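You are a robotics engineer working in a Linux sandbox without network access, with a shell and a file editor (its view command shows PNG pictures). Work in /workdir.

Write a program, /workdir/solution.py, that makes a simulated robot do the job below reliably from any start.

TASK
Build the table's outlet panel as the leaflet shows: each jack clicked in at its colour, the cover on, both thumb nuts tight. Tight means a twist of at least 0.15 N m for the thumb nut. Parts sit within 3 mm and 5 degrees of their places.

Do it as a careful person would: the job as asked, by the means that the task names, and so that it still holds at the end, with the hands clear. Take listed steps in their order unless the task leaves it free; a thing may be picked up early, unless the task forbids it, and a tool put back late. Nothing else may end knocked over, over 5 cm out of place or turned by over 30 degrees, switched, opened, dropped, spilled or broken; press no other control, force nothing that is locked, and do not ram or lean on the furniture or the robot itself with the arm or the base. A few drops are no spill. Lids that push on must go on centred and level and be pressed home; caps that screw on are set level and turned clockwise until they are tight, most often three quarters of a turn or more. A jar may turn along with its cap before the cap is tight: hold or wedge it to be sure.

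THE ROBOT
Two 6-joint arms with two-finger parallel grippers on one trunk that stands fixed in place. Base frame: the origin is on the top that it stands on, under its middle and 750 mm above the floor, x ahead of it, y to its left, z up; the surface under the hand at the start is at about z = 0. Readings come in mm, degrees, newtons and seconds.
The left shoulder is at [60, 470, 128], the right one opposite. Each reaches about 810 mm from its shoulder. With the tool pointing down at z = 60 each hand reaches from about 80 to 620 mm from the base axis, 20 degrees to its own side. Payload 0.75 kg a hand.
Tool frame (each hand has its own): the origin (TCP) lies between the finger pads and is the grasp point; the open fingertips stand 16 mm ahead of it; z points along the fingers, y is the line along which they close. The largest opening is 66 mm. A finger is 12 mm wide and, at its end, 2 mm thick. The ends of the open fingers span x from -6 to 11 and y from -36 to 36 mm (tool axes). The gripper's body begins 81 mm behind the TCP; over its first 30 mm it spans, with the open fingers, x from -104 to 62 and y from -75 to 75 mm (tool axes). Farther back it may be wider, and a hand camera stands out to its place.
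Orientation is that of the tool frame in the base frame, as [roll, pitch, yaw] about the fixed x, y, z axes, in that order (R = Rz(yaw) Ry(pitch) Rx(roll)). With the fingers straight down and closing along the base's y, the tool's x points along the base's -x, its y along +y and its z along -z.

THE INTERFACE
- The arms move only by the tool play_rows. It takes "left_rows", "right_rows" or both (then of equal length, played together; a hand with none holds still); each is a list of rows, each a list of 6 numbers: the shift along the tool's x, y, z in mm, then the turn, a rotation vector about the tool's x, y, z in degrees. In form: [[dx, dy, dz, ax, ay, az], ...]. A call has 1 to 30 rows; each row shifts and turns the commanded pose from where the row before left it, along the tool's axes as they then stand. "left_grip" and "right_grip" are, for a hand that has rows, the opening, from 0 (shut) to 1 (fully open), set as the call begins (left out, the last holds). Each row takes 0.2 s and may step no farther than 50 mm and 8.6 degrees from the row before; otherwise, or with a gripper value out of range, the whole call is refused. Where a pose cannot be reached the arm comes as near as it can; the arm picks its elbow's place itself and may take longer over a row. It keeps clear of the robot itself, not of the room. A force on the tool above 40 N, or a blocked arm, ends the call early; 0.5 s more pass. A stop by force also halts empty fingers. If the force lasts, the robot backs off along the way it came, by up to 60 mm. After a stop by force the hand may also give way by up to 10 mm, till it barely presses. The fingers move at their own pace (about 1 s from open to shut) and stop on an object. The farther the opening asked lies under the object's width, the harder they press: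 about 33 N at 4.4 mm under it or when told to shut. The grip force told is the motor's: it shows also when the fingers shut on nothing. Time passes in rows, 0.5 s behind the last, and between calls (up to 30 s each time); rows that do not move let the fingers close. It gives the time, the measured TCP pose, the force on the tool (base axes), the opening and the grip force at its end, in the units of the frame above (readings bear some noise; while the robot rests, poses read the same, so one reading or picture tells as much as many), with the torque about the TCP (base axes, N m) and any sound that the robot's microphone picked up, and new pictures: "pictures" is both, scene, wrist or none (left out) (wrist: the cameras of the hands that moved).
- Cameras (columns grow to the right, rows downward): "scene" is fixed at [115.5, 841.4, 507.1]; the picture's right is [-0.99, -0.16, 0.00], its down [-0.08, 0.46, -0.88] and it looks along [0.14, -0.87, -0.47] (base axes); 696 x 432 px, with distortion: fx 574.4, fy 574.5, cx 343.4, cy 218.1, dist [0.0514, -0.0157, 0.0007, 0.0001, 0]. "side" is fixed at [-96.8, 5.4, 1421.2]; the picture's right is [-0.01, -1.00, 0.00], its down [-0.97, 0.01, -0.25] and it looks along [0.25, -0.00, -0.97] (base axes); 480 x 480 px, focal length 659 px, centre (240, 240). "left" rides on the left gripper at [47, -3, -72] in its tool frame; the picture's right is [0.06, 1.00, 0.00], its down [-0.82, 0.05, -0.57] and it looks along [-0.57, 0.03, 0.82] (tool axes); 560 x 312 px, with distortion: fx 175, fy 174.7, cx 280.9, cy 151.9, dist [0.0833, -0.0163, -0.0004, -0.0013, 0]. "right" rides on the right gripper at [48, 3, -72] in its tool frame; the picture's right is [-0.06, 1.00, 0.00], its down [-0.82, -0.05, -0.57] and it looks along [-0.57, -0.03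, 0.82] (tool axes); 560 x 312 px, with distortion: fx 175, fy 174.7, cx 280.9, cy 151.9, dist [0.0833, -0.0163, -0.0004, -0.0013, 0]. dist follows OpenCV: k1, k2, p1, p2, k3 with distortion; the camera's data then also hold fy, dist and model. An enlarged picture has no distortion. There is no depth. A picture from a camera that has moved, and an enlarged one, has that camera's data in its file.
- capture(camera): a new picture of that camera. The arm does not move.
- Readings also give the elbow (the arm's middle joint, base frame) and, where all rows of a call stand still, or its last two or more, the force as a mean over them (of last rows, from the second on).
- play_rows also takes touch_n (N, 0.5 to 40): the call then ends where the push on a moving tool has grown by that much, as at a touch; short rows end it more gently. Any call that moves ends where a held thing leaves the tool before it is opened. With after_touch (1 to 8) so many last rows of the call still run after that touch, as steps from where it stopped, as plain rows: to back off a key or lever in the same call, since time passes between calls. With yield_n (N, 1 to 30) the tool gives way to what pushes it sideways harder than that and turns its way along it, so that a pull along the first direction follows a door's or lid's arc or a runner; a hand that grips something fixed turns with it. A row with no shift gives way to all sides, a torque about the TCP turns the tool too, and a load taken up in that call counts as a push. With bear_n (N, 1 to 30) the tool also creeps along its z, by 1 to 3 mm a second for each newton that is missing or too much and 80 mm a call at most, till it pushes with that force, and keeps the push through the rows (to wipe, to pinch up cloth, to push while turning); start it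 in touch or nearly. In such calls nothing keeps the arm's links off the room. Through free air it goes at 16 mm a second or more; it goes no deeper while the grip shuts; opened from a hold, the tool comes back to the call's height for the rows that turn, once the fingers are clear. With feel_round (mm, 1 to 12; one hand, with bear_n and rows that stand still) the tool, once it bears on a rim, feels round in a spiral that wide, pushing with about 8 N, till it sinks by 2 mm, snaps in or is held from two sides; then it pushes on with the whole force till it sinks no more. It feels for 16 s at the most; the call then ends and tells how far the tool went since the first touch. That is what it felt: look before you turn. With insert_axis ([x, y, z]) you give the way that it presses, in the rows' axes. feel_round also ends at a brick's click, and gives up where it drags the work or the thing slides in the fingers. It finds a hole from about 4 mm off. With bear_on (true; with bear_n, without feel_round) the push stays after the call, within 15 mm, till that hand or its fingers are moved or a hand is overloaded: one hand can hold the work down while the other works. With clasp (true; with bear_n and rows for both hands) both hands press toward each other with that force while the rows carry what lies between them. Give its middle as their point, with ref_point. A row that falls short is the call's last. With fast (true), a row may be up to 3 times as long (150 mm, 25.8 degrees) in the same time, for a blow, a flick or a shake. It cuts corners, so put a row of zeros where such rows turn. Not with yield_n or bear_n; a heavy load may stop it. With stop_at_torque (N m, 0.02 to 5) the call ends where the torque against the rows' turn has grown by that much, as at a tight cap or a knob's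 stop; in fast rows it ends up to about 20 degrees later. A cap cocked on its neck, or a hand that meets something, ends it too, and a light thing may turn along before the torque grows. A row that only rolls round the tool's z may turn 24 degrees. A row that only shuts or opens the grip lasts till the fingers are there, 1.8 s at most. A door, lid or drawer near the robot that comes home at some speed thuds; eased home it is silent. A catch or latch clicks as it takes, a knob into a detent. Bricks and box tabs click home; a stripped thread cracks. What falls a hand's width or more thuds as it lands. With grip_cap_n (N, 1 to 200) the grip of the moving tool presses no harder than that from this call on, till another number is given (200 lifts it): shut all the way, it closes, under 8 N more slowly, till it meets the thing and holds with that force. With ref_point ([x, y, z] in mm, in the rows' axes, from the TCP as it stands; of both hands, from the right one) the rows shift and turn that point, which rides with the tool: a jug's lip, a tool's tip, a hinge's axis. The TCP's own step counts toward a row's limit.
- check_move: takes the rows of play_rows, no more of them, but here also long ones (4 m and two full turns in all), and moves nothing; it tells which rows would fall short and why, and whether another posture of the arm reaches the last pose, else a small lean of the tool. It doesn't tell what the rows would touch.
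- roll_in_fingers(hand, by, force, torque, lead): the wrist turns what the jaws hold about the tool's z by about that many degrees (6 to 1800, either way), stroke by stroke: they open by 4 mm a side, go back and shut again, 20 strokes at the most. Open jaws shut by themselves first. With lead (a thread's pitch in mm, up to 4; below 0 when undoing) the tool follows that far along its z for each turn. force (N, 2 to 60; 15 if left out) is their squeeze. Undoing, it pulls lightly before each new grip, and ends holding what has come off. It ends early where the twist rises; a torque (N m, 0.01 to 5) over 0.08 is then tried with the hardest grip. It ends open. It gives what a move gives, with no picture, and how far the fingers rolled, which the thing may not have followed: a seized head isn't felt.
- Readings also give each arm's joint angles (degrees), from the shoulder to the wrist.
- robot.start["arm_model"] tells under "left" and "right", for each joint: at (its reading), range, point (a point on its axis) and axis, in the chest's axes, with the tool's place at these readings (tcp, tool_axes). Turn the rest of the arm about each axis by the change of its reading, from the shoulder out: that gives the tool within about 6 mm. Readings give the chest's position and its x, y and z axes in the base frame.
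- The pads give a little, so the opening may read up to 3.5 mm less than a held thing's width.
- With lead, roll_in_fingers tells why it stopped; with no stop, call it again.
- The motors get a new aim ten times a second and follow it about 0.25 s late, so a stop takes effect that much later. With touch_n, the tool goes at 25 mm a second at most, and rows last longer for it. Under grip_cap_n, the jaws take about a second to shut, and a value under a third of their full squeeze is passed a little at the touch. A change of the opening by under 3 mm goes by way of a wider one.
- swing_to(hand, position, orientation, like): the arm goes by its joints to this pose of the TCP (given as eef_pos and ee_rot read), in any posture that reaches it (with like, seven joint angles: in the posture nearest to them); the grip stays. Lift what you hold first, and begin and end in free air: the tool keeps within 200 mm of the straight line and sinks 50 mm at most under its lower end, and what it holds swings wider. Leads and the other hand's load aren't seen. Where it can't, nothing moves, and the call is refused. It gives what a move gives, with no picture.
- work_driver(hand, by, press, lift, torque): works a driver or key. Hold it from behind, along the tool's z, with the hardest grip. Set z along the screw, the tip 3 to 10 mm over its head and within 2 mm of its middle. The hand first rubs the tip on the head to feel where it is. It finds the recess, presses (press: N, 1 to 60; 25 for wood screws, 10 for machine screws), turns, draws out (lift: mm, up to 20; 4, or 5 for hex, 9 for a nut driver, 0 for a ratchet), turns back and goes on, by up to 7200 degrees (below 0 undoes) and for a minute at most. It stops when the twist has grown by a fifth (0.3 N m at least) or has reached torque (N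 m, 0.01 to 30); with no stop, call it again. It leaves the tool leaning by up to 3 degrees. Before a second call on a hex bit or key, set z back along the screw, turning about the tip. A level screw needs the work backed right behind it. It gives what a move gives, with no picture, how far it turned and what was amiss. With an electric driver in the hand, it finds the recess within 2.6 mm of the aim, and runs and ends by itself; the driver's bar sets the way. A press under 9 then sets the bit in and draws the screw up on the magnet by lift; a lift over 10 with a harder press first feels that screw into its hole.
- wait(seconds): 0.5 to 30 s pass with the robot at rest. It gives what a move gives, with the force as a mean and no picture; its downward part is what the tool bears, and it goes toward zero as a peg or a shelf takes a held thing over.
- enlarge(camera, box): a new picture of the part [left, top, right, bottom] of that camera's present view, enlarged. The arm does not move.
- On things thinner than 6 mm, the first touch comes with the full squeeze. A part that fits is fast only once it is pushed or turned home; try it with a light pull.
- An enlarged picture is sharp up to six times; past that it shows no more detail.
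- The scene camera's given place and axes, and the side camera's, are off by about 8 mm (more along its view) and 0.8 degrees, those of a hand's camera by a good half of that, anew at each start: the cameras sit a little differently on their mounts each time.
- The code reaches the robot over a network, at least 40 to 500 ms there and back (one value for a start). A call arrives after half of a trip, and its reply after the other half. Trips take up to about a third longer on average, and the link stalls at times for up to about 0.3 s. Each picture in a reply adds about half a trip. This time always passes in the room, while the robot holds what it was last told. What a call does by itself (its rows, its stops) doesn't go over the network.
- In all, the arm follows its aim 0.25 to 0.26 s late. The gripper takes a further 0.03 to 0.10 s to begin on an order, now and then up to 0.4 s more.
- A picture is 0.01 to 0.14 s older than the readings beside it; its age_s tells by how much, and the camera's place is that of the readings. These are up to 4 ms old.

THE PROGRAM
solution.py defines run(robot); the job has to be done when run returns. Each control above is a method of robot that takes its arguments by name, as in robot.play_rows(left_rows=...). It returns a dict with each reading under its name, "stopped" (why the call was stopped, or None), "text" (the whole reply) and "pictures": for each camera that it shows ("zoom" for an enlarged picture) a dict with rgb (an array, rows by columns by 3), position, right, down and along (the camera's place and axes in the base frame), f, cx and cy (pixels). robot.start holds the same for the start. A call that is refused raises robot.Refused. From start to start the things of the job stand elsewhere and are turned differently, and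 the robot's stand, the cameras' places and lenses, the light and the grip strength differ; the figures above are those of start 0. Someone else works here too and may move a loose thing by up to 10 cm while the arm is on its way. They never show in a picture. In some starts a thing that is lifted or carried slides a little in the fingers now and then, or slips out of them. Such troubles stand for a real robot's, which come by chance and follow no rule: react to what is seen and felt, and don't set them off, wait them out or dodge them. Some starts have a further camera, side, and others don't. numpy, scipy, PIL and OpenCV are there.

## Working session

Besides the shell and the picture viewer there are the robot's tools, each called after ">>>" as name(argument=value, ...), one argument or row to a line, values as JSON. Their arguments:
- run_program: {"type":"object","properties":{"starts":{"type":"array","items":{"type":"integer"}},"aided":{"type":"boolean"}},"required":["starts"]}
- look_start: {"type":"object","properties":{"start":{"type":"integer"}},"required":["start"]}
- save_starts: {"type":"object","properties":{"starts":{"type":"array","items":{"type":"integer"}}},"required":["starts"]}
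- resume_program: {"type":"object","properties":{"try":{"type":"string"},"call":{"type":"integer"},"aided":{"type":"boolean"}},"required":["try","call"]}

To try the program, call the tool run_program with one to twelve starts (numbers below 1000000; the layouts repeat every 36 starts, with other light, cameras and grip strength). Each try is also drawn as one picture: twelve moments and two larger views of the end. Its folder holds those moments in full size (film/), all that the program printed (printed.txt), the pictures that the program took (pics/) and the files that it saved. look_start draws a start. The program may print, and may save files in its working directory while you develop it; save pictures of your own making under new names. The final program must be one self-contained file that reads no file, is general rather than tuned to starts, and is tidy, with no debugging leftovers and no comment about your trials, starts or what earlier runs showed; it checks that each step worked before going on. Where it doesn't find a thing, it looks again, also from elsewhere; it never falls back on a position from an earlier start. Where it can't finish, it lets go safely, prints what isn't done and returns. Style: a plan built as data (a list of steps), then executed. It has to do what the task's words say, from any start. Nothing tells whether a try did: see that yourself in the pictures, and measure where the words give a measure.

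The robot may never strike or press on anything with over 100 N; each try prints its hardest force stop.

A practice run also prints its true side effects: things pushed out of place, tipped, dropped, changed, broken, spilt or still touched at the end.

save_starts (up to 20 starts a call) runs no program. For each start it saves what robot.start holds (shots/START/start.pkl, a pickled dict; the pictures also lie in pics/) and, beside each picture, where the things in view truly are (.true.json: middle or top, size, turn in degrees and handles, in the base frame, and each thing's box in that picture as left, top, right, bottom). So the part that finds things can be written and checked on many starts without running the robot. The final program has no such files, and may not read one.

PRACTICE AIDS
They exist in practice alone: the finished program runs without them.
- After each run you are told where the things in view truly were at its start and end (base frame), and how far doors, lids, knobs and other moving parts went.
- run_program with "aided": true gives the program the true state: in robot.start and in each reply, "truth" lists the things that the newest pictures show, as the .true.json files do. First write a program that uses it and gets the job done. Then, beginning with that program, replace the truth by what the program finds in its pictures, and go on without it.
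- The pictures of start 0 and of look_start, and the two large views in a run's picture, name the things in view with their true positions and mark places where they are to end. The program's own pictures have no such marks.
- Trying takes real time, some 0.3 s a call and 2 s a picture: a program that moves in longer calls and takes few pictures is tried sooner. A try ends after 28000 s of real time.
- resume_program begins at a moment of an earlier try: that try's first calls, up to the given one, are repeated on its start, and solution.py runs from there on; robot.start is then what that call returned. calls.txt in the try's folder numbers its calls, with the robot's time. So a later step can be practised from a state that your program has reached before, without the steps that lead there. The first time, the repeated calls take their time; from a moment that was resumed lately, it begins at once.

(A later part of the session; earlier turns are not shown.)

>>> run_program(
  starts=[6,7,8,9,11],
)

```text
start 6: the program ran to its end; ended at 1199 s after 677 calls; force stops 0; side effects: none; picture: runs/029_start6/film.png
truly, at the start (base frame, mm): outlet chassis middle [398.0, -22.0, 27.0], turned -95.0 degrees; mains module middle [469.0, 326.0, 23.0], turned -136.0 degrees; jack carrier middle [319.0, 297.0, 23.0], turned -175.0 degrees; video module middle [510.0, 72.0, 18.0], turned -15.0 degrees; jack carrier middle [384.0, 364.0, 23.0], turned -90.0 degrees; fuse module middle [490.0, 241.0, 23.0], turned -174.0 degrees; mains module middle [76.0, 263.0, 18.0], turned 104.0 degrees; blank module middle [202.0, 226.0, 18.0], turned 65.0 degrees; charger module middle [206.0, 175.0, 18.0], turned -76.0 degrees; barrier middle [305.0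, 224.0, 21.0], turned -90.0 degrees; end block middle [219.0, -209.0, 16.0], turned -180.0 degrees; end block middle [460.0, -458.0, 16.0], turned -152.0 degrees; outlet cover middle [291.0, -31.0, 12.0], turned -91.0 degrees; data jack middle [300.0, -351.0, 18.0], turned -90.0 degrees; data jack middle [300.0, -267.0, 18.0], turned -90.0 degrees; data jack middle [333.0, -472.0, 13.0], turned 5.0 degrees
truly, at the end (base frame, mm): outlet chassis middle [398.0, -22.0, 27.0], turned -95.0 degrees; mains module middle [469.0, 326.0, 23.0], turned -136.0 degrees; jack carrier middle [394.0, -73.0, 26.0], turned -95.0 degrees; video module middle [510.0, 72.0, 18.0], turned -15.0 degrees; jack carrier middle [384.0, 364.0, 23.0], turned -90.0 degrees; fuse module middle [401.0, 19.0, 26.0], turned 85.0 degrees; mains module middle [76.0, 263.0, 18.0], turned 104.0 degrees; blank module middle [202.0, 226.0, 18.0], turned 65.0 degrees; charger module middle [206.0, 175.0, 18.0], turned -76.0 degrees; barrier middle [398.0, -22.0, 24.0], turned 84.0 degrees; end block middle [384.0, -189.0, 24.0], turned 85.0 degrees; end block middle [412.0, 145.0, 24.0], turned 85.0 degrees; outlet cover middle [291.0, -31.0, 12.0], turned -91.0 degrees; data jack middle [300.0, -351.0, 18.0], turned -90.0 degrees; data jack middle [396.0, -84.0, 40.0], turned -95.0 degrees; data jack middle [333.0, -472.0, 13.0], turned 5.0 degrees
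Trouble: the left arm was stopped: the thing left the tool (injected).
Trouble: the left arm was stopped: the thing left the tool (injected).
Trouble: the right arm was stopped: the thing left the tool (injected).
The outlet panel is built.
t 1199.4 1372 359 315 MB

start 7: the program ran to its end; ended at 2227 s after 1052 calls; force stops 4, the hardest at 56 N; side effects: none; picture: runs/029_start7/film.png
truly, at the start (base frame, mm): outlet chassis middle [337.0, -70.0, 27.0], turned -87.0 degrees; mains module middle [509.0, 367.0, 18.0], turned 164.0 degrees; jack carrier middle [498.0, 256.0, 18.0], turned 90.0 degrees; video module middle [386.0, 262.0, 23.0], turned 0.0 degrees; jack carrier middle [330.0, 320.0, 23.0], turned -90.0 degrees; fuse module middle [148.0, 110.0, 18.0], turned -50.0 degrees; mains module middle [311.0, 190.0, 23.0], turned 171.0 degrees; blank module middle [155.0, 349.0, 18.0], turned -166.0 degrees; charger module middle [134.0, 174.0, 18.0], turned -164.0 degrees; barrier middle [250.0, 180.0, 21.0], turned -90.0 degrees; end block middle [460.0, -147.0, 16.0], turned -114.0 degrees; end block middle [427.0, -442.0, 21.0], turned 82.0 degrees; outlet cover middle [227.0, -74.0, 12.0], turned -91.0 degrees; data jack middle [279.0, -392.0, 18.0], turned -14.0 degrees; data jack middle [116.0, -259.0, 13.0], turned -137.0 degrees; data jack middle [215.0, -515.0, 13.0], turned 82.0 degrees
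truly, at the end (base frame, mm): outlet chassis middle [338.0, -70.0, 27.0], turned -86.0 degrees; mains module middle [509.0, 367.0, 18.0], turned 164.0 degrees; jack carrier middle [498.0, 256.0, 18.0], turned 90.0 degrees; video module middle [386.0, 262.0, 23.0], turned 0.0 degrees; jack carrier middle [344.0, -168.0, 26.0], turned -86.0 degrees; fuse module middle [134.0, 126.0, 18.0], turned -84.0 degrees; mains module middle [311.0, 190.0, 23.0], turned 171.0 degrees; blank module middle [155.0, 349.0, 18.0], turned -166.0 degrees; charger module middle [337.0, -54.0, 26.0], turned 94.0 degrees; barrier middle [250.0, 180.0, 21.0], turned -90.0 degrees; end block middle [349.0, -237.0, 24.0], turned 94.0 degrees; end block middle [328.0, 98.0, 24.0], turned 93.0 degrees; outlet cover middle [227.0, -74.0, 12.0], turned -91.0 degrees; data jack middle [280.0, -391.0, 18.0], turned -14.0 degrees; data jack middle [116.0, -259.0, 13.0], turned -137.0 degrees; data jack middle [213.0, -487.0, 8.0], turned -96.0 degrees
Trouble: the left arm was stopped: the thing left the tool (injected).
Trouble: the left arm was stopped: the thing left the tool (injected).
Trouble: the right arm was stopped: the thing left the tool (injected).
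Trouble: the right arm was stopped: stopped in row 4 (right hand): the force on the tool passed its limit at 52 N (the readings are from after the stop); the commanded pose is now the measured one.
Trouble: the right arm was stopped: stopped in row 4 (right hand): the force on the tool passed its limit at 47 N (the readings are from after the stop); the commanded pose is now the measured one.
Trouble: the right arm was stopped: stopped in row 4 (right hand): the force on the tool passed its limit at 56 N (the readings are from after the stop); the commanded pose is now the measured one.
Trouble: the right arm was stopped: stopped in row 4 (right hand): the force on the tool passed its limit at 49 N (the readings are from after the stop); the commanded pose is now the measured one.
GAVE UP 11 cap
Trouble: the end block does not go in.
Trouble: the right arm was stopped: the thing left the tool (injected).
The outlet panel is built.
t 2227.1 2190 685 310 MB

start 8: the program ran to its end; ended at 954 s after 567 calls; force stops 0; side effects: none; picture: runs/029_start8/film.png
truly, at the start (base frame, mm): outlet chassis middle [408.0, -22.0, 27.0], turned -91.0 degrees; mains module middle [456.0, 336.0, 23.0], turned -11.0 degrees; jack carrier middle [208.0, 219.0, 18.0], turned 96.0 degrees; video module middle [193.0, 138.0, 18.0], turned -90.0 degrees; jack carrier middle [284.0, 373.0, 23.0], turned -80.0 degrees; fuse module middle [402.0, 276.0, 23.0], turned -80.0 degrees; mains module middle [559.0, 298.0, 18.0], turned -51.0 degrees; blank module middle [207.0, 385.0, 18.0], turned -97.0 degrees; charger module middle [304.0, 269.0, 23.0], turned 39.0 degrees; barrier middle [300.0, 230.0, 21.0], turned -90.0 degrees; end block middle [211.0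, -120.0, 16.0], turned -20.0 degrees; end block middle [164.0, -356.0, 16.0], turned -168.0 degrees; outlet cover middle [301.0, -12.0, 12.0], turned -84.0 degrees; data jack middle [271.0, -355.0, 18.0], turned -108.0 degrees; data jack middle [171.0, -279.0, 13.0], turned 167.0 degrees; data jack middle [345.0, -376.0, 18.0], turned 173.0 degrees
truly, at the end (base frame, mm): outlet chassis middle [408.0, -22.0, 27.0], turned -91.0 degrees; mains module middle [456.0, 336.0, 23.0], turned -11.0 degrees; jack carrier middle [408.0, -73.0, 26.0], turned -91.0 degrees; video module middle [408.0, -38.0, 26.0], turned 89.0 degrees; jack carrier middle [284.0, 373.0, 23.0], turned -80.0 degrees; fuse module middle [402.0, 276.0, 23.0], turned -80.0 degrees; mains module middle [559.0, 298.0, 18.0], turned -51.0 degrees; blank module middle [207.0, 385.0, 18.0], turned -97.0 degrees; charger module middle [304.0, 269.0, 23.0], turned 39.0 degrees; barrier middle [408.0, -22.0, 24.0], turned 89.0 degrees; end block middle [406.0, -190.0, 24.0], turned 89.0 degrees; end block middle [411.0, 146.0, 24.0], turned 89.0 degrees; outlet cover middle [301.0, -12.0, 12.0], turned -84.0 degrees; data jack middle [411.0, -62.0, 40.0], turned 89.0 degrees; data jack middle [171.0, -279.0, 13.0], turned 167.0 degrees; data jack middle [345.0, -376.0, 18.0], turned 173.0 degrees
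Trouble: the left arm was stopped: the thing left the tool (injected).
Trouble: the right arm was stopped: the thing left the tool (injected).
Trouble: the left arm was stopped: stopped in row 9 (left hand): the held thing left the tool; the commanded pose is now the measured one.
Trouble: the right arm was stopped: the thing left the tool (injected).
The outlet panel is built.
t 953.7 1101 229 253 MB

start 9: the program ran to its end; ended at 1445 s after 919 calls; force stops 0; side effects: none; picture: runs/029_start9/film.png
truly, at the start (base frame, mm): outlet chassis middle [349.0, -80.0, 27.0], turned -92.0 degrees; mains module middle [310.0, 256.0, 23.0], turned -62.0 degrees; jack carrier middle [237.0, 230.0, 23.0], turned -161.0 degrees; video module middle [139.0, 89.0, 18.0], turned -90.0 degrees; jack carrier middle [502.0, 169.0, 18.0], turned -34.0 degrees; fuse module middle [125.0, 29.0, 18.0], turned 115.0 degrees; mains module middle [330.0, 180.0, 23.0], turned -90.0 degrees; blank module middle [67.0, 210.0, 18.0], turned -176.0 degrees; charger module middle [118.0, 241.0, 18.0], turned 151.0 degrees; barrier middle [250.0, 180.0, 21.0], turned -90.0 degrees; end block middle [48.0, -348.0, 16.0], turned -48.0 degrees; end block middle [245.0, -529.0, 16.0], turned -25.0 degrees; outlet cover middle [242.0, -78.0, 12.0], turned -90.0 degrees; data jack middle [250.0, -401.0, 18.0], turned -90.0 degrees; data jack middle [53.0, -194.0, 13.0], turned -176.0 degrees; data jack middle [392.0, -532.0, 13.0], turned -60.0 degrees
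truly, at the end (base frame, mm): outlet chassis middle [349.0, -80.0, 27.0], turned -92.0 degrees; mains module middle [310.0, 256.0, 23.0], turned -62.0 degrees; jack carrier middle [237.0, 230.0, 23.0], turned -161.0 degrees; video module middle [139.0, 89.0, 18.0], turned -90.0 degrees; jack carrier middle [345.0, -179.0, 26.0], turned -92.0 degrees; fuse module middle [125.0, 29.0, 18.0], turned 115.0 degrees; mains module middle [330.0, 180.0, 23.0], turned -90.0 degrees; blank module middle [343.0, -215.0, 26.0], turned -92.0 degrees; charger module middle [118.0, 241.0, 18.0], turned 151.0 degrees; barrier middle [250.0, 180.0, 21.0], turned -90.0 degrees; end block middle [356.0, 87.0, 24.0], turned 87.0 degrees; end block middle [343.0, -248.0, 24.0], turned -92.0 degrees; outlet cover middle [241.0, -78.0, 12.0], turned -90.0 degrees; data jack middle [250.0, -401.0, 18.0], turned -90.0 degrees; data jack middle [53.0, -194.0, 13.0], turned -176.0 degrees; data jack middle [392.0, -532.0, 13.0], turned -60.0 degrees
Trouble: the right arm was stopped: the thing left the tool (injected).
Trouble: the right arm was stopped: the thing left the tool (injected).
Trouble: the right arm was stopped: the thing left the tool (injected).
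Trouble: the left arm was stopped: stopped in row 6 (left hand): the held thing left the tool; the commanded pose is now the measured one.
GAVE UP 14 cap
The outlet panel is built.
t 1445.2 1568 381 334 MB

start 11: the program ran to its end; ended at 1365 s after 781 calls; force stops 0; side effects: none; picture: runs/029_start11/film.png
truly, at the start (base frame, mm): outlet chassis middle [376.0, -32.0, 27.0], turned -90.0 degrees; mains module middle [378.0, 373.0, 23.0], turned 97.0 degrees; jack carrier middle [538.0, 290.0, 18.0], turned 5.0 degrees; video module middle [156.0, 306.0, 18.0], turned 51.0 degrees; jack carrier middle [301.0, 295.0, 23.0], turned -47.0 degrees; fuse module middle [477.0, 347.0, 23.0], turned -44.0 degrees; mains module middle [474.0, 97.0, 18.0], turned -7.0 degrees; blank module middle [300.0, 370.0, 23.0], turned -90.0 degrees; charger module middle [181.0, 219.0, 18.0], turned 30.0 degrees; barrier middle [300.0, 230.0, 21.0], turned -90.0 degrees; end block middle [489.0, -78.0, 16.0], turned 105.0 degrees; end block middle [111.0, -338.0, 16.0], turned 156.0 degrees; outlet cover middle [283.0, -21.0, 12.0], turned -89.0 degrees; data jack middle [239.0, -366.0, 9.0], turned 90.0 degrees; data jack middle [208.0, -232.0, 13.0], turned -143.0 degrees; data jack middle [314.0, -409.0, 18.0], turned -89.0 degrees
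truly, at the end (base frame, mm): outlet chassis middle [376.0, -32.0, 27.0], turned -90.0 degrees; mains module middle [376.0, 44.0, 26.0], turned 90.0 degrees; jack carrier middle [376.0, -84.0, 26.0], turned -90.0 degrees; video module middle [156.0, 306.0, 18.0], turned 51.0 degrees; jack carrier middle [301.0, 295.0, 23.0], turned -47.0 degrees; fuse module middle [477.0, 347.0, 23.0], turned -44.0 degrees; mains module middle [474.0, 97.0, 18.0], turned -7.0 degrees; blank module middle [300.0, 370.0, 23.0], turned -90.0 degrees; charger module middle [181.0, 219.0, 18.0], turned 30.0 degrees; barrier middle [300.0, 230.0, 21.0], turned -90.0 degrees; end block middle [376.0, -200.0, 24.0], turned -90.0 degrees; end block middle [376.0, 136.0, 24.0], turned 90.0 degrees; outlet cover middle [280.0, -21.0, 12.0], turned -89.0 degrees; data jack middle [379.0, -73.0, 40.0], turned -90.0 degrees; data jack middle [208.0, -232.0, 13.0], turned -143.0 degrees; data jack middle [314.0, -409.0, 18.0], turned -89.0 degrees
Trouble: the left arm was stopped: the thing left the tool (injected).
Trouble: the right arm was stopped: the thing left the tool (injected).
Trouble: the red jack is not where it was expected.
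Trouble: the red jack is not where it was expected.
Trouble: the end block does not go in.
Trouble: the left arm was stopped: the thing left the tool (injected).
The outlet panel is built.
t 1364.7 1528 381 309 MB
```

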